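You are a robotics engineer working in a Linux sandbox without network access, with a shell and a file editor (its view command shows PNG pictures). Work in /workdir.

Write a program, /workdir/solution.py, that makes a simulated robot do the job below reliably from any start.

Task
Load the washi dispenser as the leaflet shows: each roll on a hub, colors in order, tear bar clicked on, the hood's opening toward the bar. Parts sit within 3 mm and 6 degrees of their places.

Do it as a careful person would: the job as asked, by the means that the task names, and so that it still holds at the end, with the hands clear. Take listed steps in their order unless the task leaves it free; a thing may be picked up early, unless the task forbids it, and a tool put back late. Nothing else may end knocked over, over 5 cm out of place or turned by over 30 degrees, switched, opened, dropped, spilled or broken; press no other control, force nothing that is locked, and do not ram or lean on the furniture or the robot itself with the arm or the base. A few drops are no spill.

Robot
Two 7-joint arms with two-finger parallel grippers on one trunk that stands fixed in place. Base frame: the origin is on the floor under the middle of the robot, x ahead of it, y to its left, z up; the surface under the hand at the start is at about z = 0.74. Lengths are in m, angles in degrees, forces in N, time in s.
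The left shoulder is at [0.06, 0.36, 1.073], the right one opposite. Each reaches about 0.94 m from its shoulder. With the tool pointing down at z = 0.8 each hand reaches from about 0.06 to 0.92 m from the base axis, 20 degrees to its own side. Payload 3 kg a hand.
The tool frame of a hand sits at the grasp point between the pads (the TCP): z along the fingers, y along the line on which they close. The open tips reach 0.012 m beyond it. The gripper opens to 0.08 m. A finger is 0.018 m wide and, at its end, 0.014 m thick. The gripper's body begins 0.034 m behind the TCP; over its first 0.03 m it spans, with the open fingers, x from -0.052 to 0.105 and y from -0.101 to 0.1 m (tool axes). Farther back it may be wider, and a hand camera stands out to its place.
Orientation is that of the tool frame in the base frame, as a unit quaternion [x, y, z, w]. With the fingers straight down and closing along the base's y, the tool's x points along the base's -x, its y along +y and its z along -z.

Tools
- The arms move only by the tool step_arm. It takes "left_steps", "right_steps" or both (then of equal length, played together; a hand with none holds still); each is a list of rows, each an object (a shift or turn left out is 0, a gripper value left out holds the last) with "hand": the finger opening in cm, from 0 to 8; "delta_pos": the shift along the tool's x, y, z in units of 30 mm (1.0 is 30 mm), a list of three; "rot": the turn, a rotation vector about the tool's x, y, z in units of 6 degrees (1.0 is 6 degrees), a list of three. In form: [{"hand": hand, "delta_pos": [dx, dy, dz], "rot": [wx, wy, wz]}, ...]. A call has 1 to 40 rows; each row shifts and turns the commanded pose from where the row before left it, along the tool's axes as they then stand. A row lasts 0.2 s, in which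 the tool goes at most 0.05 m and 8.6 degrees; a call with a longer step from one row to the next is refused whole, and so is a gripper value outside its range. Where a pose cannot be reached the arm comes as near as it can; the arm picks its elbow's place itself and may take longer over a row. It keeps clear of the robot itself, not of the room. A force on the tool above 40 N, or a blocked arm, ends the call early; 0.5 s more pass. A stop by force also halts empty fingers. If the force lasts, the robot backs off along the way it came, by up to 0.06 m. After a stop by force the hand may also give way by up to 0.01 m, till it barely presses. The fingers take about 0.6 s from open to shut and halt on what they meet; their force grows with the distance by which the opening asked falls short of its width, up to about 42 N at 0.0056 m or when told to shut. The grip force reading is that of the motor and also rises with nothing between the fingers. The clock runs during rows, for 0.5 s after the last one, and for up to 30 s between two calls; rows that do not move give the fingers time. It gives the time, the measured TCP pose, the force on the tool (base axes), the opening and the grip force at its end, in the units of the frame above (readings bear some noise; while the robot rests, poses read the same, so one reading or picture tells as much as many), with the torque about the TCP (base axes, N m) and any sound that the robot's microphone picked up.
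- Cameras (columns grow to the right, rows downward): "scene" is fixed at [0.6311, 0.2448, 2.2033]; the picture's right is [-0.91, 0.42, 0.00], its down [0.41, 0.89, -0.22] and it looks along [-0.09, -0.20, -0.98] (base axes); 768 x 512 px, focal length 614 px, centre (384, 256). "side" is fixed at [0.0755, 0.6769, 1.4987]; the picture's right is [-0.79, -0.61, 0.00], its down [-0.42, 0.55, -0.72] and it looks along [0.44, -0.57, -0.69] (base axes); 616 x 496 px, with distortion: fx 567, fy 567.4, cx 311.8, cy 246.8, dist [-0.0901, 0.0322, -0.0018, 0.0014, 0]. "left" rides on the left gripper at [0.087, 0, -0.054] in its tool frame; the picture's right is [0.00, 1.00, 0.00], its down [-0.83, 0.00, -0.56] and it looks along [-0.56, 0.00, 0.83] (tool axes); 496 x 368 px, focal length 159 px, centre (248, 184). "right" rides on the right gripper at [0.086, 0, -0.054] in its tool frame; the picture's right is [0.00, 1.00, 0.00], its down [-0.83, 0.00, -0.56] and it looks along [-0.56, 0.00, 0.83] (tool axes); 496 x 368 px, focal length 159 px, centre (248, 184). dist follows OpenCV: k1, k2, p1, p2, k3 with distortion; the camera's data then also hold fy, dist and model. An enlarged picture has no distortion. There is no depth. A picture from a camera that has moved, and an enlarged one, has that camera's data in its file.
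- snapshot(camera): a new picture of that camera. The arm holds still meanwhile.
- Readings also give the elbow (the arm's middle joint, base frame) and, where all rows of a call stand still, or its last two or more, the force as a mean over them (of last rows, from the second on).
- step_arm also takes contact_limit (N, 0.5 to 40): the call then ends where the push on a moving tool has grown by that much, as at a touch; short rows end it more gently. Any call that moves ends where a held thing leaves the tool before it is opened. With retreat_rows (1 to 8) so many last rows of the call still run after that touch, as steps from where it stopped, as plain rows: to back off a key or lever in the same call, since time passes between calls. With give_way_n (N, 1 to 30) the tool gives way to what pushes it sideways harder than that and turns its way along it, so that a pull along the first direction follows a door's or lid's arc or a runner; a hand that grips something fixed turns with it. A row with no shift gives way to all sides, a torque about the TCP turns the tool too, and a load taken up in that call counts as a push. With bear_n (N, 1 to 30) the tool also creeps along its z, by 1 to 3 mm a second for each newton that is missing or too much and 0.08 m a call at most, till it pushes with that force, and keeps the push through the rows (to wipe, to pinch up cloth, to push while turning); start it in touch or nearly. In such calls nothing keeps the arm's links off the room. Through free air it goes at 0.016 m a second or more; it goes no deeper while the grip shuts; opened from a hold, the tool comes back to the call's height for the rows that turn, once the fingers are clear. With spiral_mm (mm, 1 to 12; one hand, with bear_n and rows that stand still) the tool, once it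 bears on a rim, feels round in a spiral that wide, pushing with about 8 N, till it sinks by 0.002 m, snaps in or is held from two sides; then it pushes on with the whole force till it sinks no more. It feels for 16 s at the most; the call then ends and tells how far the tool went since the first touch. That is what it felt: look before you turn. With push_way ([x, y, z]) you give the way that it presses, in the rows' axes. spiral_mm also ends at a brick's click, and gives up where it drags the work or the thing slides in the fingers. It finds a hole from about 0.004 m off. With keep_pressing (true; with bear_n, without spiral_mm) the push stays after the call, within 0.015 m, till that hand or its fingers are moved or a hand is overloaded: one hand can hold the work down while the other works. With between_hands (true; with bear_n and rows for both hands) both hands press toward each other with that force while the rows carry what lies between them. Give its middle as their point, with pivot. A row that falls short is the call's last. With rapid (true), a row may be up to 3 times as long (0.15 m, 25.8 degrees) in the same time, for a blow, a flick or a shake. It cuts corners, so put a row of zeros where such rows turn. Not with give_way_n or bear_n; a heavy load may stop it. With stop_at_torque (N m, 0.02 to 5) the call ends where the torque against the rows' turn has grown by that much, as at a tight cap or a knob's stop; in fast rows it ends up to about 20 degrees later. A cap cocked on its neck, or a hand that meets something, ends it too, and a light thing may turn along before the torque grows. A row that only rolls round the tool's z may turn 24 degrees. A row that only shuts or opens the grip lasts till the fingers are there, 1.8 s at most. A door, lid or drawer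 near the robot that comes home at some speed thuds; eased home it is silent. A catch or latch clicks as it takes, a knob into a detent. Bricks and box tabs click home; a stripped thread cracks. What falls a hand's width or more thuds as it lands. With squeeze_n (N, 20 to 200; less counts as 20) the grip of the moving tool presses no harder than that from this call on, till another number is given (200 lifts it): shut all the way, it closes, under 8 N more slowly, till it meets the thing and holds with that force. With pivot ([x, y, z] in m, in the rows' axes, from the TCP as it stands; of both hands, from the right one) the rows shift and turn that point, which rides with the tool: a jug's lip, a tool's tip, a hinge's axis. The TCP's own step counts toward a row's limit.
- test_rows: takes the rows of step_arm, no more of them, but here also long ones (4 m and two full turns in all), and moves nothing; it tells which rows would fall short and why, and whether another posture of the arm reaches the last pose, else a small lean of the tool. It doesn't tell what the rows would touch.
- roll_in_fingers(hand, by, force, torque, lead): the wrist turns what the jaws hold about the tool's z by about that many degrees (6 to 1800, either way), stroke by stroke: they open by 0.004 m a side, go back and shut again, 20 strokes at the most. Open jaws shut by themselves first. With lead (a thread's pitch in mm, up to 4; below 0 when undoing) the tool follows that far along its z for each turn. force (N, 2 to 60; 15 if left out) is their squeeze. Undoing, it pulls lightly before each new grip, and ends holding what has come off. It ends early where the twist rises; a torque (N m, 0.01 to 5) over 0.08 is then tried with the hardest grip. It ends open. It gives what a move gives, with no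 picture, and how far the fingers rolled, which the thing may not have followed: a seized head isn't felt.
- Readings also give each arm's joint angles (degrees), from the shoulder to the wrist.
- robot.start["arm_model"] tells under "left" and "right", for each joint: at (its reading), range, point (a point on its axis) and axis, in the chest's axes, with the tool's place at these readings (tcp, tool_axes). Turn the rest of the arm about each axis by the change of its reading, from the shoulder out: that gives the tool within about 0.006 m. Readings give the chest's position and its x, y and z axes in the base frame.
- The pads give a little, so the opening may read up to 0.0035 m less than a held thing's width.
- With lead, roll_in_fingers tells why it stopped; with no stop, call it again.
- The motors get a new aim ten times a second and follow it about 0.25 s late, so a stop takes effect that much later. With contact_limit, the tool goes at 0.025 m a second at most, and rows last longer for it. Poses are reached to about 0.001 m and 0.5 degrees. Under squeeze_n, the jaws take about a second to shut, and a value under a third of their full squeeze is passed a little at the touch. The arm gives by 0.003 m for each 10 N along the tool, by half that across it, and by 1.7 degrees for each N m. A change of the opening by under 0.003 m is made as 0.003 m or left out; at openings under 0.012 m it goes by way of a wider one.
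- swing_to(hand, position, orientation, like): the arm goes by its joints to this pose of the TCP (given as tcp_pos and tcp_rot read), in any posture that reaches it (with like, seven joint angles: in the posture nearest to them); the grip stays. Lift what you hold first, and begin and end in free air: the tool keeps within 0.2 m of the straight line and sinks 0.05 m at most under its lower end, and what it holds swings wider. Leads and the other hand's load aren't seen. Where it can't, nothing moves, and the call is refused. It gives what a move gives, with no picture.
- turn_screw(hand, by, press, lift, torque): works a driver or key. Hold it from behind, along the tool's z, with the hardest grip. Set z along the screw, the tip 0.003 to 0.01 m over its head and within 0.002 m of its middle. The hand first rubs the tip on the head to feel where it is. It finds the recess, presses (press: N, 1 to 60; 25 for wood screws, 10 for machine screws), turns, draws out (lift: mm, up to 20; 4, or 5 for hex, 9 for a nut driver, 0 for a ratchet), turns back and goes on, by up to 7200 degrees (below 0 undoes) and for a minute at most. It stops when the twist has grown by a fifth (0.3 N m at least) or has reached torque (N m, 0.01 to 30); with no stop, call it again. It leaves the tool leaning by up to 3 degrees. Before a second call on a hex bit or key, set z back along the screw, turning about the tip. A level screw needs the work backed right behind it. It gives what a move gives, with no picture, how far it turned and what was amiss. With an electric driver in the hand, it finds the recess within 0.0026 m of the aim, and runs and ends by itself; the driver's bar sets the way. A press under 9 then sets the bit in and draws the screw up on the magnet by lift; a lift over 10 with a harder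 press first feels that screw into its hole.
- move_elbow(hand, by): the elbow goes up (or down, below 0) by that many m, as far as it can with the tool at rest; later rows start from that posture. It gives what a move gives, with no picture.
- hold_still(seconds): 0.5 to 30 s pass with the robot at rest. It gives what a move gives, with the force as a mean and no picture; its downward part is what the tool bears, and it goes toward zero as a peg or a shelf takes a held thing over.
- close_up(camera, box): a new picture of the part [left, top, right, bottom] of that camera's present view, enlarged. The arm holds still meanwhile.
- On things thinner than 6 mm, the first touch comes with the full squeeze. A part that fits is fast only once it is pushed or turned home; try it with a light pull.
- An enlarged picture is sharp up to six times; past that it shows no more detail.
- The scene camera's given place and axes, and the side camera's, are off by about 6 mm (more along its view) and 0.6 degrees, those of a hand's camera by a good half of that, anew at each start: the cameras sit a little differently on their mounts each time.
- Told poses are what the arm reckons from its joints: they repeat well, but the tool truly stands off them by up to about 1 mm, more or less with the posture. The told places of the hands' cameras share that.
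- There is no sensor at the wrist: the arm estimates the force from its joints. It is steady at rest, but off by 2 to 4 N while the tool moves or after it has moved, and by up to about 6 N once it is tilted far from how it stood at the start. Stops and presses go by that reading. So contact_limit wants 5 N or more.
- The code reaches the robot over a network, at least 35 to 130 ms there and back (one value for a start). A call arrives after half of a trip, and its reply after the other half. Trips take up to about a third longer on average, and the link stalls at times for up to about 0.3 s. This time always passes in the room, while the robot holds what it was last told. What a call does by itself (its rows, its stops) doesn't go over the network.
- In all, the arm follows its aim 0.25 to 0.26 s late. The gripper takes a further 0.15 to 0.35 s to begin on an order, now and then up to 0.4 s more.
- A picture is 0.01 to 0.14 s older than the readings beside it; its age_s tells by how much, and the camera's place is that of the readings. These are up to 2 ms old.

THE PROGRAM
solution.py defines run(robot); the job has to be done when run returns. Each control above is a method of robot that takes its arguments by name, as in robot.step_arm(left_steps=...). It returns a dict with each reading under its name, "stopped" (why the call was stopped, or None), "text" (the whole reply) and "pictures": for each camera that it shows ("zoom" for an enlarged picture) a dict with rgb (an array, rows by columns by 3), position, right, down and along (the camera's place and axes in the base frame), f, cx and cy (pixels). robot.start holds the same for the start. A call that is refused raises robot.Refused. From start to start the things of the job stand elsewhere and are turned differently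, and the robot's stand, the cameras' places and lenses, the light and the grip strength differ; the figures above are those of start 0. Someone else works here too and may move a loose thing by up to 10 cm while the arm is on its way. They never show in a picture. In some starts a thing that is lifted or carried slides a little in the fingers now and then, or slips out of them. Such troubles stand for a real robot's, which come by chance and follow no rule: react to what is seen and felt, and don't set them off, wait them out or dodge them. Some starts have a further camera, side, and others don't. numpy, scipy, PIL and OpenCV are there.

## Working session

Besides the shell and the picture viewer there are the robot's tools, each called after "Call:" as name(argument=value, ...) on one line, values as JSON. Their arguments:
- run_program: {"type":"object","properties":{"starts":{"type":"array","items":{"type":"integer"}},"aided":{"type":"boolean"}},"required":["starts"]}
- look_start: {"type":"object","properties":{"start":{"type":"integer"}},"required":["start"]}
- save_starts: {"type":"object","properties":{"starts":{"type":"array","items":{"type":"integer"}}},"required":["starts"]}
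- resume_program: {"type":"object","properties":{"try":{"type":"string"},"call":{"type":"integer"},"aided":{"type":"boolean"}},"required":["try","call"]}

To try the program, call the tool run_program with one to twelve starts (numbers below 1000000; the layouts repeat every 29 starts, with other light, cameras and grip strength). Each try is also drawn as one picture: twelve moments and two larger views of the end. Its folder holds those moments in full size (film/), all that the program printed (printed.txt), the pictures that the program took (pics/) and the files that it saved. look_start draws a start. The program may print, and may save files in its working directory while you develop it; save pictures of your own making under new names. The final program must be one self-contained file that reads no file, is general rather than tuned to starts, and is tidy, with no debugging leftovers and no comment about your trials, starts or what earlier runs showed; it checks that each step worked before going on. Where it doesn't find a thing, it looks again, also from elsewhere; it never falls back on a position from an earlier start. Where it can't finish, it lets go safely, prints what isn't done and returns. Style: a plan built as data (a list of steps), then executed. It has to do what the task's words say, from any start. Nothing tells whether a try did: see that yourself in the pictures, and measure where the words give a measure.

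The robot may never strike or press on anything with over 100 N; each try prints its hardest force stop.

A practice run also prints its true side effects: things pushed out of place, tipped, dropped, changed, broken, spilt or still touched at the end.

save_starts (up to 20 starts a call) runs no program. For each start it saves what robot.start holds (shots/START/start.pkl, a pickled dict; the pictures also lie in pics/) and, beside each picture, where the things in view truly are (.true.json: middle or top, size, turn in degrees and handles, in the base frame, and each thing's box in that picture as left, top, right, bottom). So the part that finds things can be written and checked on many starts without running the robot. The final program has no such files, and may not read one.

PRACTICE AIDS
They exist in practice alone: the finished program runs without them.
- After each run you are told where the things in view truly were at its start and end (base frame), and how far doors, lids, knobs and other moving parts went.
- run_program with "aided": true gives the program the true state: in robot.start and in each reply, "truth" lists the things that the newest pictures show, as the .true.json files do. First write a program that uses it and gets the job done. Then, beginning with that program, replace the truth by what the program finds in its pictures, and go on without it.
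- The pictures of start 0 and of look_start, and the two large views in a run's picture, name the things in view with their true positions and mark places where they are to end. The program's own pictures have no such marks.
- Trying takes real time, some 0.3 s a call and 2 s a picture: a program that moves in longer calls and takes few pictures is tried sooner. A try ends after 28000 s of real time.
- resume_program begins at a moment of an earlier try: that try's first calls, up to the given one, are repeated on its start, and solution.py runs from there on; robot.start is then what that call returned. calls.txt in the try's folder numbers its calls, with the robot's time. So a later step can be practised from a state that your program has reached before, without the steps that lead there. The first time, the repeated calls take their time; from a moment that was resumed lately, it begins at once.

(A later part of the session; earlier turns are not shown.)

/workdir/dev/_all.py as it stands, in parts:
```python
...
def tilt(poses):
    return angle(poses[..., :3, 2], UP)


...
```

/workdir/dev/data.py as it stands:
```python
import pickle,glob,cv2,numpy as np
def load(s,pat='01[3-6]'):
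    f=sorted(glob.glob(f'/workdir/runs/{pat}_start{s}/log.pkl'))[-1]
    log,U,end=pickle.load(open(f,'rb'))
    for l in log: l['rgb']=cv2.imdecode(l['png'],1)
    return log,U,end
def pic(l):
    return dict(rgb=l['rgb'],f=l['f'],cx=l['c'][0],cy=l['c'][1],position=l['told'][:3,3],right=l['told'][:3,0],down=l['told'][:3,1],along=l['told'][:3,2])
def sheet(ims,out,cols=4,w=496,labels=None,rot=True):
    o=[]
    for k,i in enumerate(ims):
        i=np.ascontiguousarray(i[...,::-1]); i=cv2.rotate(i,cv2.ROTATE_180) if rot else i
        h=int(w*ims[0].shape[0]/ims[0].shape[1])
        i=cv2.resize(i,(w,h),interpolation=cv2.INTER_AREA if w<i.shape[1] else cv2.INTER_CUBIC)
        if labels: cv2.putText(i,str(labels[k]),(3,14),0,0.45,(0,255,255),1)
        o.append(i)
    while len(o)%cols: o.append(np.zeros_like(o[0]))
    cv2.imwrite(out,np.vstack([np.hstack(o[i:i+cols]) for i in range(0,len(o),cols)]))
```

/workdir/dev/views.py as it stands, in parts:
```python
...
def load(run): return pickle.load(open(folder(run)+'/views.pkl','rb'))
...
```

```bash
cd /workdir; cat src/i_job.py; cat dev/views.py dev/lib.py; ls runs
```

```text
# ---------------------------------------------------------------- the job

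def require(*parts):
    for part in parts:
        if part.pose is None:
            raise Trouble(f'the {part.name} is not in sight')


def worth_taking(choice):
    """An awkward grasp is used only when moving the part has not made it easier."""
    return choice is not None and (choice.cost < EASY or choice.part.set_downs > 0)


def seat_cost(bench, arm, part, seats, grasp):
    """The best of these seats on the base for a part held so: (cost, index)."""
    tools = bench.base.pose @ np.array(seats) @ grasp
    return bench.easiest(arm, tools, part.kind.widths[1], bench.obstacles(part, bench.base, *bench.rolls))


def hub_seats(grasp):
    """Poses of a hub in its roll's frame: on the board, or as deep as the fingertips allow."""
    tips = apply(grasp, finger_solids(34).corners)[:, 2].min()
    return shift(z=max(6.8 * MM, 9.6 * MM - tips)) @ ANY_SPIN


def insert_hub(bench, roll):
    """Lays the roll flat within reach and lowers a hub into it."""
    hubs = [hub for hub in bench.hubs if hub.pose is not None]
    require(roll, *(hubs or bench.hubs))
    grasps = [grasp for grasp in HUBS.grasps if angle(grasp[:3, 2], -UP) < 60]

    def seating(arm, grasp):
        return bench.easiest(arm, roll.pose @ hub_seats(grasp) @ grasp, HUBS.opening, bench.obstacles(roll, arm.load))

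    def sequel(arm, grasp):
        return seating(arm, grasp)[0]

    if tilt(roll.pose) > 5 or (roll.set_downs == 0 and max(sequel(arm, grasp_at(9.25)) for arm in bench.arms) > 4):
        return ferry(bench, [roll])
    choice = bench.choose(hubs, bench.arms, grasps, sequel)
    if not worth_taking(choice):
        return ferry(bench, hubs)
    if not take(bench, choice, sequel, grasps):
        return
    arm, hub = choice.arm, choice.part
    seat = hub_seats(arm.grasp)[seating(arm, arm.grasp)[1]]
    lower(bench, arm, roll, seat, 0.02, [(0, 0, 0)], 3 * MM)
    hub.pose, roll.shape = None, ROLL_WITH_HUB_UP
    let_go(arm, HUBS.opening)
    view = inspect(bench, arm, roll)
    roll.shape, _ = recognise_roll([view], roll.pose)
    if roll.shape is ROLL:
        raise Trouble(f'the hub is not in {roll.name}')


def hang_roll(bench, roll):
    """Takes a roll with its hub, stands it on edge in the other hand and lowers it into its bay."""
    require(roll)
    grasps = [ROLL_FROM_ABOVE, ROLL_ON_EDGE]

    def sequel(arm, grasp):
        return seat_cost(bench, bench.other(arm) if grasp is ROLL_FROM_ABOVE else arm, roll, [roll.seat], ROLL_ON_EDGE)[0]

    choice = bench.choose([roll], bench.arms, grasps, sequel)
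    if not worth_taking(choice):
        return ferry(bench, [roll])
    if not take(bench, choice, sequel, grasps):
        return
    arm = choice.arm
    if arm.grasp is ROLL_FROM_ABOVE:
        arm = hand_over(bench, arm, ROLL_ON_EDGE)
    lower(bench, arm, bench.base, roll.seat, 0.036, [(-1.1, 0, 19), (0.3, 0, 17), (0.3, 0, 0.3)], 1.5 * MM)
    let_go(arm, 0.052)
    confirm_mounted(bench, arm, roll)


def nearest_arm(bench, part):
    return min(bench.arms, key=lambda arm: np.linalg.norm(arm.shoulder - part.middle()))


def turn_bar_over(bench, bar, views):
    """Gives a bar that lies on its side or back a quarter turn by passing it to the other hand."""
    def sequel(arm, grasp):
        return 0.0

    choice = bench.choose([bar], bench.arms, BAR_BY_ITS_FACES, sequel)
    if choice is None or not take(bench, choice, sequel, BAR_BY_ITS_FACES, views):
        raise Trouble('no hand can get at the tear bar')
    held = choice.arm.grasp
    face = bar_rolled(90 if held[2, 2] > 0.5 else 0)
    taker = hand_over(bench, choice.arm, face @ grasp_above(3, 0, -held[0, 3] / MM))
    set_down(bench, taker)


def click_bar(bench, bar):
    """Sets the tear bar on its two pegs and presses it home."""
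    require(bar)
    views = examine(bench, nearest_arm(bench, bar), bar)
    if tilt(bar.pose) > 45:
        return turn_bar_over(bench, bar, views)
    seats = bar.seat @ BARS.spins

    def sequel(arm, grasp):
        return seat_cost(bench, arm, bar, seats, grasp)[0]

    choice = bench.choose([bar], bench.arms, [BAR_FROM_ABOVE], sequel)
    if not worth_taking(choice):
        return ferry(bench, [bar], views)
    if not take(bench, choice, sequel, [BAR_FROM_ABOVE], views):
        return
    arm = choice.arm
    goal = lower(bench, arm, bench.base, seats[seat_cost(bench, arm, bar, seats, arm.grasp)[1]], 0.012,
                 [(0, 0, 0)], 5 * MM)
    arm.feel(raised(goal, -0.012), force=32, step=0.001)
    print('PRESS', arm.text)
    arm.move(goal)
    let_go(arm, 0.0155)
    confirm_mounted(bench, arm, bar)


def put_hood_on(bench, hood):
    """Lowers the hood over the rolls, its opening toward the tear bar."""
    require(hood)
    views = examine(bench, nearest_arm(bench, hood), hood)

    def sequel(arm, grasp):
        return seat_cost(bench, arm, hood, [hood.seat], grasp)[0]

    choice = bench.choose([hood], bench.arms, HOODS.grasps, sequel)
    if not worth_taking(choice):
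        return ferry(bench, [hood], views)
    if not take(bench, choice, sequel, HOODS.grasps, views):
        return
    lower(bench, choice.arm, bench.base, hood.seat, 0.06, [(0, 0, 12), (0, 0, -0.5)], 2.5 * MM)
    let_go(choice.arm, HOODS.opening)
    confirm_mounted(bench, choice.arm, hood)


def empty_hands(bench):
    """Sets down what an interrupted step left in a hand."""
    for arm in bench.arms:
        if arm.load and arm.load.shape is ROLL_ON_HUB and angle(arm.grasp[:3, 2], -UP) > 65:
            arm = hand_over(bench, arm, ROLL_FROM_ABOVE)
        if arm.load:
            set_down(bench, arm)


def withdraw(bench):
    """After a mishap: notes it, frees empty fingers and draws the hands back."""
    bench.up_to_date = False
    for arm in sorted(bench.arms, key=lambda arm: arm.load is not None):
        if arm.load and not holds(arm, arm.load.kind):
            arm.load = arm.grasp = None
        if arm.pose[2, 3] < TABLE_Z + 0.22:
            bench.mishaps.append(arm.pose)
            if not arm.load:
                arm.grip(min(arm.width + 0.006, 0.08))
            high = arm.pose[2, 3] > TABLE_Z + 0.11
            arm.send(arm.rows([arm.pose @ shift(z=-0.06) if high else hover(arm.pose, 0.07)], 0.02, 6.0))


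Step = collections.namedtuple('Step', 'name action done')


def make_plan(bench):
    def step(name, action, subject, done):
        return Step(name, lambda: action(bench, *subject), done)

    def mounting(name, action, part):
        return step(name, action, [part], lambda: part.mounted)

    def calibrated():
        return all(arm.calibrated for arm in bench.arms)

    plan = [step('find the board', find_board, [], lambda: bench.board is not None),
            step('read the leaflet', read_leaflet, [], lambda: bench.leaflet is not None),
            step('calibrate the hand cameras', calibrate_cameras, [], calibrated),
            step('find the parts', survey, [], lambda: bench.up_to_date),
            step('empty the hands', empty_hands, [], lambda: not bench.loads())]
    for roll in bench.rolls:
        plan += [step(f'put a hub into {roll.name}', insert_hub, [roll], lambda roll=roll: roll.shape is not ROLL),
                 mounting(f'hang {roll.name} in its bay', hang_roll, roll)]
    return plan + [mounting('click the tear bar on', click_bar, bench.bar),
                   mounting('put the hood on', put_hood_on, bench.hood)]


def calibrate_cameras(bench):
    survey(bench, [BASES])
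    for arm in bench.arms:
        if not arm.calibrated:
            calibrate_camera(bench, arm)


def execute(bench, plan, refused, most_tries=9):
    """Always works on the first step that is not done; stops when one of them has been tried too often."""
    tries = collections.Counter()
    while step := next((step for step in plan if not step.done()), None):
        tries[step.name] += 1
        if tries[step.name] > (4 * most_tries if step.name == 'find the parts' else most_tries):
            return
        try:
            step.action()
        except (Trouble, refused) as trouble:
            print(f'{step.name}: {trouble}')
            withdraw(bench)


def run(robot):
    bench = Bench(robot)
    plan = make_plan(bench)
    execute(bench, plan, robot.Refused)
    for arm in bench.arms:
        bench.park(arm)
    undone = [step.name for step in plan if not step.done()]
    print('Not done: ' + '; '.join(undone) if undone else 'The dispenser is loaded.')
import sys; sys.path.insert(0,'/workdir/dev')
from lib import *
import lib,pickle,glob
def folder(run): 
    return sorted(glob.glob(f'/workdir/runs/{run}' if '_' in str(run) else f'/workdir/runs/*_start{run}'))[-1]
def load(run): return pickle.load(open(folder(run)+'/views.pkl','rb'))
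def mk(r,skip=()):
    v=View(dict(r['cam'],rgb=cv2.imdecode(r['jpg'],1)),r['corr'],[(finger_solids(round(r['width']*1000)),r['tool']),(PALM,r['tool'])]+[(getattr(lib,n).solids,p) for n,p in r['blockers'] if n not in skip]); return v
def show(items,out='/tmp/s.png',cols=3,w=496,over=True):
    ims=[];lab=[]
    for tag,r in items:
        v=mk(r); F=r['fits']
        rolls=[k for k in F if k.startswith('ROLL')]
        keep=[k for k in F if k not in rolls or k==max(rolls,key=lambda k:F[k][1])]
        ims.append(overlay(v,[(getattr(lib,k),F[k][0]) for k in keep] if over else [],w/496)); lab.append(f"{tag} {r['who'][-1]} "+' '.join(f'{k}:{F[k][1]:.2f}' for k in keep))
    data.sheet(ims,out,min(cols,len(ims)),w,lab)
if __name__=='__main__':
    V=load(sys.argv[1]); idx=[]
    for a in sys.argv[2:]:
        if a[0]=='-': continue
        idx+=list(range(int(a.split('-')[0]),int(a.split('-')[-1])+1))
    show([(i,V[i-1]) for i in idx],cols=2 if len(idx)<=4 else 3 if len(idx)<=9 else 4,w=744 if len(idx)<=4 else 496 if len(idx)<=9 else 400,over='-n' not in sys.argv)
import sys,time; sys.path.insert(0,'/workdir/dev')
import glob
_src=''.join(open(f).read() for f in sorted(glob.glob('/workdir/src/[a-z]_*.py')))
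open('/workdir/dev/_all.py','w').write(_src)
from _all import *
import data
np.set_printoptions(precision=4,suppress=True,linewidth=200)
def mkview(l,corr=np.eye(4)):
    return View(data.pic(l),corr,[(finger_solids(int(round(l['opening']*1000))),l['tool']),(PALM,l['tool'])])
def overlay(view,items,scale=1.0):
    im=cv2.resize(np.uint8(view.rgb),None,fx=scale,fy=scale,interpolation=cv2.INTER_CUBIC)
    for shape,pose in items:
        idx=shape.outline(apply(inverse(pose),view.eye)); idx=idx[view.sees(apply(pose,shape.points[idx]))]
        for u in view.project(apply(pose,shape.points[idx])):
            cv2.circle(im,(int((u[0]*scale-.5)*16),int((u[1]*scale-.5)*16)),12,(255,0,255),-1,cv2.LINE_AA,4)
    return im
STARTS=(2,3,4,7,9,12,15,17,19,21,22,23,24,27)
003_start4
004_start4
005_start4
006_start4
007_start4
008_start4
009_start4
010_start4
011_start4
012_start4
013_start12
013_start4
014_start15
014_start17
014_start19
014_start2
014_start21
014_start22
014_start23
014_start24
014_start27
014_start3
014_start7
014_start9
015_start4
016_start4
017_start0
017_start12
017_start17
017_start19
017_start3
017_start9
```

```bash
cd /workdir; cat runs/017_start9/printed.txt | head -20; echo; cut -c1-190 runs/017_start9/log.txt | grep -n -B6 -A3 '!' | head -120
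```

```text
put a hub into roll 5: the left arm has no way to its goal
find the parts: the base is not in sight
find the parts: the base is not in sight
hang roll 5 in its bay: the base is not where it was
empty the hands: the other hand does not see the roll 5
find the parts: the base is not in sight
hang roll 5 in its bay: the hands met too early
find the parts: the base is not in sight
find the parts: the base is not in sight
hang roll 5 in its bay: the other hand does not see the roll 5
hang roll 5 in its bay: the other hand does not see the roll 5
find the parts: the base is not in sight
hang roll 5 in its bay: the other hand does not see the roll 5
find the parts: the base is not in sight
find the parts: the base is not in sight
find the parts: the base is not in sight
find the parts: the base is not in sight
find the parts: the base is not in sight
find the parts: the base is not in sight
find the parts: the base is not in sight

155-  551 c407 v87    test_rows: left hand would fall short: row 2, 3, 4, 5 (row 2: joint 1 at its end (1 is at the shoulder); short by 0.028 m and 2.0 degrees; another posture of the arm reach
156-  551 c408 v87    test_rows: left hand would fall short: row 2, 3, 4, 5 (row 2: joint 1 at its end (1 is at the shoulder); short by 0.026 m and 3.0 degrees; another posture of the arm reach
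157-  551 c409 v87    test_rows: left hand would fall short: row 5, 6, 7, 8, 9, 10 (row 5: joint 1 at its end (1 is at the shoulder); short by 0.026 m and 17.0 degrees; another posture of the a
158-  551 c410 v87    test_rows: left hand would fall short: row 2, 3, 4, 5 (row 2: joint 1 at its end (1 is at the shoulder); short by 0.017 m and 1.0 degrees; another posture of the arm reach
159-  551 c411 v87    test_rows: left hand would fall short: row 2, 3, 4, 5 (row 2: joint 1 at its end (1 is at the shoulder); short by 0.014 m and 2.0 degrees; another posture of the arm reach
160-  551 c412 v87    test_rows: left hand would fall short: row 5, 6, 7, 8, 9, 10 (row 5: joint 1 at its end (1 is at the shoulder); short by 0.014 m and 8.0 degrees; another posture of the ar
161:  551 c412 v87    ! insert_hub the left arm has no way to its goal BASE:0.54 ROLL_ON_HUB:0.56
162-  551 c412 v87   > withdraw
163:  606 c460 v121   ! survey the base is not in sight BASE:0.25
164-  606 c460 v121  > withdraw
165:  663 c508 v157   ! survey the base is not in sight BASE:0.46
166-  663 c508 v157  > withdraw
167-  708 c552 v193  survey 
168-        base BASE (0.403,0.024,0.773) t0 y-89.1 err(4.6,11.2,0.4) T0 Y-90.0
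--
190-  765 c582 v198   choose roll 5 right cost 3.3 (0.254,0.346,0.771) yaw56 lean1
191-  770 c586 v198   feel short 0.4
192-  775 c591 v198   > hand_over right
193-  780 c594 v199    measure_load ROLL_ON_HUB:0.67 w44.3 held(-1.7,0.2,14.1) ax(1,-1,-57) roll 5 ROLL_ON_HUB (0.498,-0.007,0.875) t46 err(0.5,0.9,-0.2) T46
194-  789 c599 v200    feel short 1.2
195-  801 c610 v201    measure_load ROLL_ON_HUB:0.57 w44.3 held(-9.5,-0.1,4.2) ax(-57,0,-0) roll 5 ROLL_ON_HUB (0.411,-0.040,0.845) t90 err(0.0,-0.2,1.5) T90
196:  801 c610 v201    ! line_up the base is not where it was ROLL_ON_HUB:0.57 BASE:0.15
197:  801 c610 v201   ! hang_roll the base is not where it was ROLL_ON_HUB:0.57 BASE:0.15
198-  801 c610 v201  > withdraw
199-  850 c655 v233  survey 
200-        base BASE (0.400,0.009,0.773) t0 y-89.9 err(1.5,-4.2,0.4) T0 Y-90.0
--
205-        roll 5 ROLL_ON_HUB (0.396,0.212,1.024) t98 err(0.5,0.1,0.2) T98 h-76
206-        hood HOOD (0.440,0.187,0.783) t1 y174.8 err(3.1,-0.8,-1.8) T0 Y-7.0
207-        tear bar BAR (0.470,-0.234,0.763) t2 y90.1 err(1.6,-2.1,-0.4) T0 Y-90.0 [33s]
208-  850 c655 v233  > empty_hands
209-  850 c655 v233   > hand_over left
210-  866 c660 v234    measure_load ROLL_ON_HUB:0.61 w44.3 held(-10.7,-0.5,3.9) ax(-57,0,-0) roll 5 ROLL_ON_HUB (0.498,-0.009,0.875) t45 err(0.7,-0.1,2.8) T45
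211:  872 c663 v235    ! hand_over the other hand does not see the roll 5 ROLL_ON_HUB:0.14
212:  872 c663 v235   ! empty_hands the other hand does not see the roll 5 ROLL_ON_HUB:0.14
213-  872 c663 v235  > withdraw
214:  930 c713 v270   ! survey the base is not in sight BASE:0.47
215-  930 c713 v270  > withdraw
216-  941 c729 v282  survey 
217-        base BASE (0.401,0.022,0.773) t0 y-89.3 err(2.5,9.1,0.4) T0 Y-90.0
--
236-  999 c762 v287   choose roll 5 right cost 6.6 (0.498,0.012,0.769) yaw180 lean0
237- 1004 c766 v287   feel short 0.8
238- 1009 c771 v287   > hand_over right
239- 1013 c774 v288    measure_load ROLL_ON_HUB:0.66 w44.3 held(-0.8,-0.1,12.3) ax(0,0,-57) roll 5 ROLL_ON_HUB (0.499,-0.008,0.874) t45 err(0.6,0.5,-0.8) T45
240- 1023 c781 v289     STOP stopped in row 7 (left hand): the force on the tool changed by as much as was asked (hand on the other arm); the commanded pose now lies on the row's 
241- 1023 c781 v289    feel short 14.4
242: 1023 c781 v289    ! hand_over the hands met too early ROLL_ON_HUB:0.63
243: 1023 c781 v289   ! hang_roll the hands met too early ROLL_ON_HUB:0.63
244- 1023 c781 v289  > withdraw
245: 1076 c829 v322   ! survey the base is not in sight BASE:0.17
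246- 1076 c829 v322  > withdraw
247: 1132 c880 v361   ! survey the base is not in sight BASE:0.17
248- 1132 c880 v361  > withdraw
249- 1182 c930 v399  survey 
250-        base BASE (0.400,0.008,0.773) t0 y-90.0 err(2.2,-4.8,0.4) T0 Y-90.0
--
264- 1208 c942 v401   choose roll 5 right cost 6.4 (0.499,0.012,0.770) yaw-180 lean1
265- 1210 c945 v402   inspect ROLL_WITH_HUB_UP:0.67 roll 5 ROLL_WITH_HUB_UP (0.499,0.011,0.757) t1 err(0.9,-0.5,-0.2) T0
266- 1210 c945 v402   choose roll 5 right cost 6.4 (0.499,0.012,0.770) yaw-180 lean1
267- 1216 c949 v402   feel short 0.4
268- 1219 c951 v402   > hand_over right
269- 1223 c954 v403    measure_load ROLL_ON_HUB:0.68 w43.9 held(-0.7,0.1,13.6) ax(0,1,-57) roll 5 ROLL_ON_HUB (0.499,-0.007,0.873) t46 err(0.6,0.6,-0.5) T45
270: 1228 c957 v404    ! hand_over the other hand does not see the roll 5 ROLL_ON_HUB:0.15
271: 1228 c957 v404   ! hang_roll the other hand does not see the roll 5 ROLL_ON_HUB:0.15
272- 1228 c957 v404  > withdraw
273- 1243 c974 v414  survey 
274-        base BASE (0.401,0.023,0.773) t0 y-89.8 err(3.0,10.2,0.4) T0 Y-90.0
--
288- 1270 c986 v416   choose roll 5 right cost 6.6 (0.498,0.013,0.769) yaw-180 lean0
289- 1272 c989 v417   inspect ROLL_WITH_HUB_UP:0.68 roll 5 ROLL_WITH_HUB_UP (0.498,0.013,0.756) t0 err(0.3,-1.2,-0.5) T0
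290- 1272 c989 v417   choose roll 5 right cost 6.6 (0.498,0.013,0.769) yaw-180 lean0
291- 1276 c991 v417   feel short 0.2
292- 1281 c996 v417   > hand_over right
293- 1285 c999 v418    measure_load ROLL_ON_HUB:0.66 w43.9 held(-0.5,-0.1,14.5) ax(1,-0,-57) roll 5 ROLL_ON_HUB (0.499,-0.007,0.873) t46 err(0.7,1.1,-0.8) T45
294: 1290 c1002 v419    ! hand_over the other hand does not see the roll 5 ROLL_ON_HUB:0.18
295: 1290 c1002 v419   ! hang_roll the other hand does not see the roll 5 ROLL_ON_HUB:0.18
296- 1290 c1002 v419  > withdraw
297: 1332 c1048 v450   ! survey the base is not in sight BASE:0.05
298- 1332 c1048 v450  > withdraw
299- 1364 c1077 v471  survey 
300-        base BASE (0.399,0.009,0.773) t0 y-89.9 err(1.3,-4.4,0.4) T0 Y-90.0
--
314- 1387 c1089 v473   choose roll 5 right cost 6.6 (0.496,0.014,0.770) yaw-180 lean0
315- 1389 c1092 v474   inspect ROLL_WITH_HUB_UP:0.70 roll 5 ROLL_WITH_HUB_UP (0.496,0.014,0.757) t0 err(1.0,-1.4,-0.2) T0
316- 1389 c1092 v474   choose roll 5 right cost 6.6 (0.496,0.014,0.770) yaw-180 lean0
317- 1394 c1096 v474   feel short 0.7
318- 1399 c1101 v474   > hand_over right
319- 1403 c1104 v475    measure_load ROLL_ON_HUB:0.65 w43.9 held(-1.0,0.3,14.0) ax(0,-0,-57) roll 5 ROLL_ON_HUB (0.495,-0.005,0.874) t46 err(0.3,0.8,-1.1) T45
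320: 1408 c1107 v476    ! hand_over the other hand does not see the roll 5 ROLL_ON_HUB:0.16
321: 1408 c1107 v476   ! hang_roll the other hand does not see the roll 5 ROLL_ON_HUB:0.16
322- 1408 c1107 v476  > withdraw
323: 1454 c1156 v510   ! survey the base is not in sight BASE:0.46
324- 1454 c1156 v510  > withdraw
325: 1504 c1208 v550   ! survey the base is not in sight BASE:0.32
326- 1504 c1208 v550  > withdraw
327: 1550 c1253 v583   ! survey the base is not in sight BASE:0.44
328- 1550 c1253 v583  > withdraw
329: 1603 c1306 v624   ! survey the base is not in sight BASE:0.24
330- 1603 c1306 v624  > withdraw
331: 1653 c1357 v663   ! survey the base is not in sight BASE:0.18
332- 1653 c1357 v663  > withdraw
333: 1699 c1410 v704   ! survey the base is not in sight BASE:0.19
334- 1699 c1410 v704  > withdraw
335: 1743 c1463 v745   ! survey the base is not in sight BASE:0.24
336- 1743 c1463 v745  > withdraw
337: 1784 c1515 v785   ! survey the base is not in sight BASE:0.46
338- 1784 c1515 v785  > withdraw
339: 1828 c1568 v826   ! survey the base is not in sight BASE:0.47
340- 1828 c1568 v826  > withdraw
341: 1877 c1621 v867   ! survey the base is not in sight BASE:0.24
342- 1877 c1621 v867  > withdraw
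343: 1924 c1674 v908   ! survey the base is not in sight BASE:0.45
344- 1924 c1674 v908  > withdraw
345: 1969 c1727 v949   ! survey the base is not in sight BASE:0.42
346- 1969 c1727 v949  > withdraw
347: 2015 c1779 v989   ! survey the base is not in sight BASE:0.33
348- 2015 c1779 v989  > withdraw
349- 2063 c1832 v1030  survey 
350-        base BASE (0.401,0.023,0.773) t0 y-90.0 err(3.0,9.7,0.4) T0 Y-90.0
```

```bash
cd /workdir; cut -c1-200 runs/017_start19/log.txt | head -90
```

```text
    5 c8   v4    read_leaflet LEAFLET:0.36 (4,29,56,127,-93)
   10 c15  v7    survey 
        base BASE (0.670,-0.157,0.773) t0 y20.5 err(0.8,2.0,0.4) T0 Y21.0
   29 c29  v11   calibrate_camera left BASE:0.50 BASE:0.51 BASE:0.51 BASE:0.44 (1.9,-0.2,11.8,3.8,-0.8,-0.3) base BASE (0.669,-0.160,0.773) t0 y21.2 err(0.2,-0.7,0.4) T0 Y21.0
   51 c43  v15   calibrate_camera right BASE:0.59 BASE:0.60 BASE:0.55 BASE:0.50 (-1.2,-1.9,5.0,3.3,-1.4,-0.4) base BASE (0.669,-0.159,0.773) t0 y20.5 err(0.2,-0.3,0.4) T0 Y21.0
   60 c72  v40   survey 
        base BASE (0.669,-0.159,0.773) t0 y20.5 err(0.3,0.0,0.4) T0 Y21.0
        roll 1 ROLL (0.859,0.032,0.755) t18 err(0.3,1.2,0.7) T17 h3
        roll 2 ROLL (0.642,0.128,0.758) t1 err(-0.3,-0.3,0.6) T0 h27
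        roll 3 ROLL (0.534,0.181,0.754) t14 err(-0.2,-0.9,0.7) T14 h50
        roll 4 ROLL (0.596,0.268,0.758) t1 err(-1.3,-1.1,1.5) T0 h128
        roll 5 ROLL (0.758,0.045,0.757) t1 err(-0.1,0.7,0.4) T0 h-87
        hood HOOD (0.846,0.208,0.782) t5 y160.4 err(1.2,0.0,-0.8) T5 Y-21.0
        tear bar BAR (0.790,-0.450,0.752) t6 y121.5 err(3.7,-5.4,-5.6) T5 Y-58.0
        hub HUB (0.659,-0.462,0.763) t0 err(-0.7,0.1,0.1) T0
        hub HUB (0.703,-0.404,0.763) t31 err(-1.1,0.3,-0.3) T31
        hub HUB (0.561,-0.016,0.764) t0 err(0.6,-0.5,0.9) T0
        hub HUB (0.830,-0.323,0.763) t0 err(-0.0,-0.2,0.1) T0
        hub HUB (0.572,-0.438,0.763) t31 err(-0.6,0.2,-0.1) T31 [28s]
   60 c72  v40   > insert_hub roll 1
   60 c72  v40    > ferry
   60 c72  v40     choose roll 1 left cost 5.8 (0.858,0.033,0.765) yaw170 lean28
  100 c77  v41     inspect ROLL:0.91 roll 1 ROLL (0.860,0.031,0.755) t18 err(0.7,-0.2,0.8) T17
  100 c77  v41     choose roll 1 left cost 6.1 (0.858,0.032,0.766) yaw171 lean28
  105 c81  v41     feel short 0.8
  110 c86  v41     > set_down left
  120 c90  v42      measure_load ROLL:0.91 w43.9 held(-2.8,-0.3,13.4) ax(41,-0,-40) roll 1 ROLL (0.649,-0.002,0.811) t1 err(0.4,-0.9,-0.0) T1
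  125 c94  v42      feel short 0.8
  127 c97  v43      inspect ROLL:0.90 roll 1 ROLL (0.650,0.001,0.758) t2 err(0.1,-0.8,1.1) T0
  127 c97  v43   > insert_hub roll 1
  127 c97  v43    choose hub right cost 0.0 (0.659,-0.462,0.779) yaw144 lean0
  138 c102 v44    inspect HUB:0.78 hub HUB (0.661,-0.462,0.764) t0 err(0.5,0.0,0.6) T0
  138 c102 v44    choose hub right cost 0.0 (0.660,-0.462,0.779) yaw144 lean0
  142 c105 v44    feel short 0.4
  149 c110 v45     measure_load HUB:0.76 w33.7 held(-0.2,0.1,15.1) ax(0,-1,-57) hub HUB (0.652,0.002,0.804) t1 err(-0.2,-0.1,-0.1) T1
  152 c114 v46     measure_load HUB:0.76 w33.7 held(-0.4,0.2,15.3) ax(0,-1,-57) hub HUB (0.650,0.002,0.784) t1 err(0.4,0.1,-0.1) T1
  152 c114 v46    line_up HUB:0.76 ROLL:0.71 (0.6505,0.0018,0.7640) roll 1 ROLL (0.650,0.001,0.758) t2 err(0.1,-0.8,1.1) T0
  154 c115 v46    feel short 0.5
  156 c118 v47    inspect ROLL_WITH_HUB_UP:0.67 roll 1 ROLL_WITH_HUB_UP (0.651,0.002,0.757) t1 err(-0.4,-0.5,0.0) T0
  156 c118 v47   > hang_roll roll 1
  156 c118 v47    choose roll 1 right cost 0.0 (0.651,0.002,0.770) yaw48 lean1
  159 c121 v48    inspect ROLL_WITH_HUB_UP:0.65 roll 1 ROLL_WITH_HUB_UP (0.651,0.001,0.757) t1 err(-0.5,-0.7,0.2) T0
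  159 c121 v48    choose roll 1 right cost 0.1 (0.651,0.001,0.770) yaw48 lean1
  164 c125 v48    feel short 0.9
  167 c128 v48    > hand_over right
  170 c131 v49     measure_load ROLL_ON_HUB:0.69 w45.2 held(-1.6,-0.0,13.4) ax(2,0,-57) roll 1 ROLL_ON_HUB (0.651,0.021,0.875) t47 err(-0.1,1.0,0.2) T47
  180 c138 v50     feel short 1.3
  193 c147 v51     measure_load ROLL_ON_HUB:0.59 w44.9 held(-9.4,-0.1,4.1) ax(-57,0,0) roll 1 ROLL_ON_HUB (0.605,-0.174,0.845) t91 err(-0.3,-1.0,-0.1) T91
  197 c151 v52     measure_load ROLL_ON_HUB:0.59 w44.9 held(-9.5,-0.4,3.8) ax(-57,0,0) roll 1 ROLL_ON_HUB (0.605,-0.176,0.825) t90 err(-1.0,-0.7,0.4) T90
  201 c154 v52    line_up ROLL_ON_HUB:0.59 BASE:0.44 (0.6052,-0.1753,0.7887) base BASE (0.669,-0.160,0.773) t0 y20.9 err(-0.0,-0.6,0.4) T0 Y21.0 [3s]
  202 c155 v52    feel short 1.4
  203 c156 v52    feel short 0.9
  204 c157 v52    feel short 0.7
  207 c160 v53    confirm_mounted BASE:0.55 ROLL_ON_HUB:0.58 roll 1 ROLL_ON_HUB (0.605,-0.175,0.788) t90 err(-0.7,-1.2,0.5) T90
  207 c160 v53   > insert_hub roll 2
  207 c160 v53    choose hub left cost 0.0 (0.561,-0.016,0.780) yaw-121 lean0
  213 c163 v54    inspect HUB:0.72 hub HUB (0.560,-0.015,0.764) t0 err(0.0,0.3,0.7) T0
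  213 c163 v54    choose hub left cost 0.0 (0.560,-0.015,0.779) yaw-121 lean0
  218 c167 v54    feel short 0.3
  224 c172 v55     measure_load HUB:0.74 w33.3 held(0.6,-0.3,16.2) ax(0,-0,-57) hub HUB (0.641,0.128,0.805) t2 err(-0.9,-0.9,0.2) T2
  228 c176 v56     measure_load HUB:0.71 w33.3 held(0.8,-0.5,16.1) ax(0,-0,-57) hub HUB (0.642,0.127,0.784) t1 err(-0.5,-0.8,0.7) T1
  231 c179 v56    line_up HUB:0.71 ROLL:0.65 (0.6416,0.1277,0.7641) roll 2 ROLL (0.642,0.128,0.758) t1 err(-0.3,-0.3,0.6) T0
  232 c180 v56    feel short 0.7
  234 c183 v57    inspect ROLL_WITH_HUB_UP:0.60 roll 2 ROLL_WITH_HUB_UP (0.641,0.128,0.758) t1 err(-1.0,-0.4,0.8) T0
  234 c183 v57   > hang_roll roll 2
  234 c183 v57    choose roll 2 left cost 0.0 (0.641,0.127,0.771) yaw-79 lean1
  238 c186 v58    inspect ROLL_WITH_HUB_UP:0.62 roll 2 ROLL_WITH_HUB_UP (0.641,0.128,0.758) t1 err(-0.7,0.5,0.8) T0
  238 c186 v58    choose roll 2 left cost 0.0 (0.641,0.128,0.771) yaw-79 lean1
  243 c190 v58    feel short 0.7
  248 c195 v58    > hand_over left
  250 c198 v59     measure_load ROLL_ON_HUB:0.64 w45.2 held(-1.8,-0.4,14.2) ax(1,0,-57) roll 2 ROLL_ON_HUB (0.630,0.119,0.874) t46 err(0.2,-1.1,0.0) T46
  261 c205 v60     feel short 0.7
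  274 c216 v61     measure_load ROLL_ON_HUB:0.67 w44.9 held(-9.9,-0.1,4.2) ax(-57,0,-0) roll 2 ROLL_ON_HUB (0.636,-0.164,0.846) t90 err(0.2,0.0,0.7) T90
  278 c220 v62     measure_load ROLL_ON_HUB:0.64 w44.9 held(-9.4,0.1,4.0) ax(-57,0,-0) roll 2 ROLL_ON_HUB (0.635,-0.163,0.824) t90 err(0.3,-0.1,0.8) T90
  281 c223 v62    line_up ROLL_ON_HUB:0.64 BASE:0.63 (0.6359,-0.1630,0.7887) base BASE (0.669,-0.159,0.773) t0 y20.6 err(0.2,-0.3,0.4) T0 Y21.0 [3s]
  283 c224 v62    feel short 0.2
  284 c225 v62    feel short 0.4
  285 c226 v62    feel short 0.9
  287 c229 v63    confirm_mounted BASE:0.63 ROLL_ON_HUB:0.61 roll 2 ROLL_ON_HUB (0.636,-0.163,0.788) t90 err(-0.9,-0.4,0.5) T90
  287 c229 v63   > insert_hub roll 3
  287 c229 v63    > ferry
  287 c229 v63     choose roll 3 right cost 0.2 (0.532,0.181,0.760) yaw2 lean14
  292 c232 v64     inspect ROLL:0.83 roll 3 ROLL (0.535,0.182,0.753) t14 err(0.7,0.1,0.2) T14
  292 c232 v64     choose roll 3 right cost 0.3 (0.533,0.182,0.760) yaw2 lean14
  296 c236 v64     feel short 0.5
  298 c238 v64     > set_down right
  305 c241 v65      measure_load ROLL:0.76 w45.2 held(0.8,-0.3,6.9) ax(0,1,-57) roll 3 ROLL (0.671,0.001,0.812) t1 err(0.1,0.1,-0.4) T1
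  310 c245 v65      feel short 1.3
  312 c248 v66      inspect ROLL:0.87 roll 3 ROLL (0.670,-0.000,0.757) t1 err(0.8,-0.2,0.1) T0
  312 c248 v66   > insert_hub roll 3
```

```bash
cd /workdir; python dev/views.py 017_start9 201 235 289 404
```

```text
(no output)
```

View /tmp/s.png

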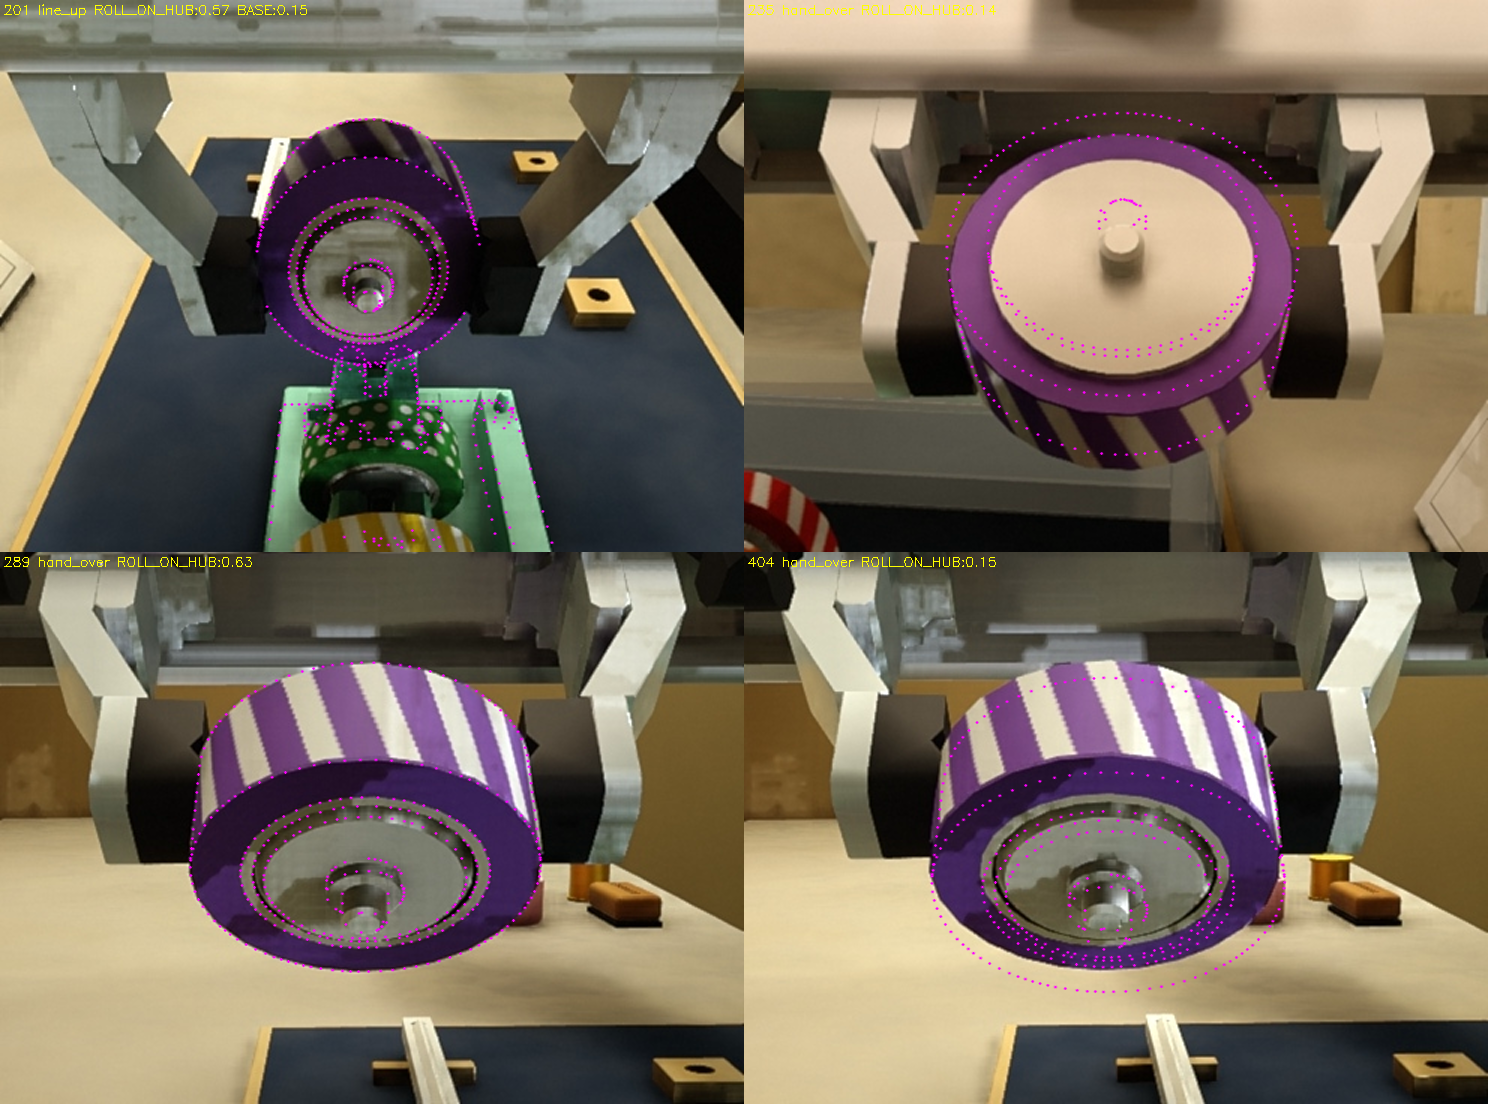

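```bash
cd /workdir; cat > /tmp/t.py <<'E'
import sys; sys.path.insert(0,'/workdir/dev')
from views import *
V=load('017_start9')
for i in (199,200,234,235,288,289,403,404,418,419):
    r=V[i-1]
    T=[t for t in r['truth'] if 'roll' in t['name'] and t['centre'][2]>0.83]
    print(i,r['side'],r['tool'][:3,3],[ (np.array(t['centre']),t['tilt']) for t in T], r['fits'].get('ROLL_ON_HUB',[np.eye(4)])[0][:3,3])
E
python /tmp/t.py; sed -n 1,5p runs/017_start9/calls.txt | cut -c1-300; grep -n "^ *95[3-7]\b" runs/017_start9/calls.txt | cut -c1-300; ls runs/017_start9 runs/017_start9/film
```

```text
199 right [ 0.4986 -0.0183  0.8836] [(array([ 0.498, -0.008,  0.875]), 46)] [ 0.4985 -0.0071  0.8748]
200 left [0.4977 0.0435 0.9126] [(array([ 0.498, -0.008,  0.875]), 46)] [ 0.4985 -0.0074  0.8774]
234 left [0.4983 0.0012 0.8699] [(array([ 0.497, -0.009,  0.872]), 45)] [ 0.4977 -0.0091  0.8748]
235 right [ 0.4983 -0.0603  0.9248] [(array([ 0.497, -0.009,  0.872]), 45)] [ 0.4977 -0.0123  0.8744]
288 right [ 0.4985 -0.0178  0.8823] [(array([ 0.498, -0.009,  0.875]), 45)] [ 0.4986 -0.0085  0.8742]
289 left [0.5    0.0435 0.9141] [(array([ 0.498, -0.009,  0.875]), 45)] [ 0.4988 -0.0083  0.8767]
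403 right [ 0.4988 -0.0176  0.8825] [(array([ 0.498, -0.008,  0.874]), 45)] [ 0.4986 -0.0074  0.8735]
404 left [0.499  0.0434 0.9129] [(array([ 0.498, -0.008,  0.874]), 45)] [ 0.4995 -0.0062  0.8742]
418 right [ 0.4986 -0.0175  0.8831] [(array([ 0.498, -0.008,  0.874]), 45)] [ 0.4987 -0.0069  0.8732]
419 left [0.5001 0.045  0.9115] [(array([ 0.498, -0.008,  0.874]), 45)] [ 0.4992 -0.0048  0.8747]
1 0.1 s close_up
2 0.2 s close_up
3 0.8 s test_rows
4 3.1 s step_arm
5 3.2 s test_rows
953:953 1222.9 s step_arm
954:954 1223.0 s close_up
955:955 1224.0 s test_rows
956:956 1228.2 s step_arm
957:957 1228.2 s close_up
runs/017_start9:
calls.txt
film
film.png
log.txt
pics
printed.txt
solution.py
views.pkl

runs/017_start9/film:
00_0s.png
01_82s.png
02_136s.png
03_281s.png
04_436s.png
05_745s.png
06_919s.png
07_1263s.png
08_1557s.png
09_2123s.png
10_2481s.png
11_2880s.png
```

```bash
cd /workdir; cut -c1-170 runs/017_start12/log.txt | sed -n 6,32p; grep -n "missed" runs/017_start12/log.txt | head -3;  cat > /tmp/t.py <<'E'
import sys; sys.path.insert(0,'/workdir/dev')
from views import *
V=load('017_start12')
for i,r in enumerate(V[:60],1):
    if 'HUB' in r['fits'] and r['who'][-1]=='sighting_at':
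        f=r['fits']['HUB']; print(i,r['side'],f[0][:3,3],round(tilt(f[0])),round(f[1],2))
E
python /tmp/t.py
```

```text
   65 c69  v37   survey 
        base BASE (0.586,-0.054,0.773) t0 y-175.0 err(-0.5,-1.5,0.4) T0 Y-175.0
        roll 1 ROLL (0.756,-0.071,0.758) t0 err(0.2,-1.1,0.5) T0 h4
        roll 2 ROLL (0.551,-0.145,0.758) t1 err(0.3,-0.6,0.6) T0 h25
        roll 3 ROLL (0.667,0.208,0.757) t1 err(-0.1,-1.4,0.3) T0 h48
        roll 4 ROLL (0.496,0.220,0.753) t18 err(1.0,-0.9,-0.5) T18 h119
        roll 5 ROLL (0.516,0.125,0.756) t1 err(0.2,-0.4,-1.1) T0 h-77
        hood HOOD (0.757,0.085,0.783) t0 y79.1 err(1.4,-0.5,-2.5) T0 Y79.0
        tear bar BAR (0.729,-0.356,0.765) t0 y89.5 err(-1.2,-1.4,1.9) T0 Y-90.0
        hub HUB (0.686,-0.338,0.766) t0 err(-1.3,-0.6,2.9) T0
        hub HUB (0.657,-0.403,0.766) t0 err(-1.9,0.2,2.7) T0
        hub HUB (0.527,-0.389,0.764) t2 err(-1.1,0.2,0.7) T0
        hub HUB (0.474,-0.238,0.756) t79 err(0.8,0.1,1.4) T79
        hub HUB (0.475,0.198,0.751) t74 err(2.2,436.0,-4.2) T79 [30s]
   65 c69  v37   > insert_hub roll 1
   65 c69  v37    > ferry
   65 c69  v37     choose roll 1 right cost 0.6 (0.757,-0.073,0.766) yaw-67 lean15
  106 c74  v38     inspect ROLL:0.81 roll 1 ROLL (0.756,-0.070,0.757) t0 err(-0.1,0.4,0.5) T0
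  106 c74  v38     choose roll 1 right cost 0.8 (0.757,-0.071,0.766) yaw-67 lean15
  112 c78  v38     feel short 0.9
  117 c83  v38     > set_down right
  124 c86  v39      measure_load ROLL:0.77 w45.1 held(-1.1,0.7,10.5) ax(15,-0,-55) roll 1 ROLL (0.603,0.070,0.812) t0 err(0.1,-1.3,-0.3) T0
  129 c90  v39      feel short 0.3
  131 c93  v40      inspect ROLL:0.80 roll 1 ROLL (0.605,0.070,0.757) t1 err(0.5,-0.8,0.5) T0
  131 c93  v40   > insert_hub roll 1
  131 c93  v40    choose hub right cost 0.0 (0.686,-0.338,0.782) yaw6 lean0
  137 c96  v41    inspect HUB:0.83 hub HUB (0.686,-0.337,0.763) t0 err(-1.1,-0.4,0.2) T0
133:  509 c356 v78    ! insert_hub the fingers missed the hub HUB:0.45
28 right [ 0.6857 -0.3376  0.7659] 0 0.75
29 right [ 0.6571 -0.4028  0.7657] 0 0.75
30 right [ 0.5269 -0.3888  0.7637] 2 0.78
31 right [ 0.4738 -0.2379  0.7564] 79 0.64
32 right [ 0.8356 -0.1447  0.7562] 78 0.56
33 right [ 0.527  -0.3888  0.7641] 2 0.8
34 right [ 0.8362 -0.1444  0.7555] 78 0.55
35 right [ 0.4739 -0.238   0.7567] 79 0.65
36 right [ 0.657  -0.4027  0.7659] 0 0.75
37 left [0.4752 0.198  0.7508] 74 0.65
```

```bash
cd /workdir; python dev/views.py 017_start12 31 32 37 78
```

```text
(no output)
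```

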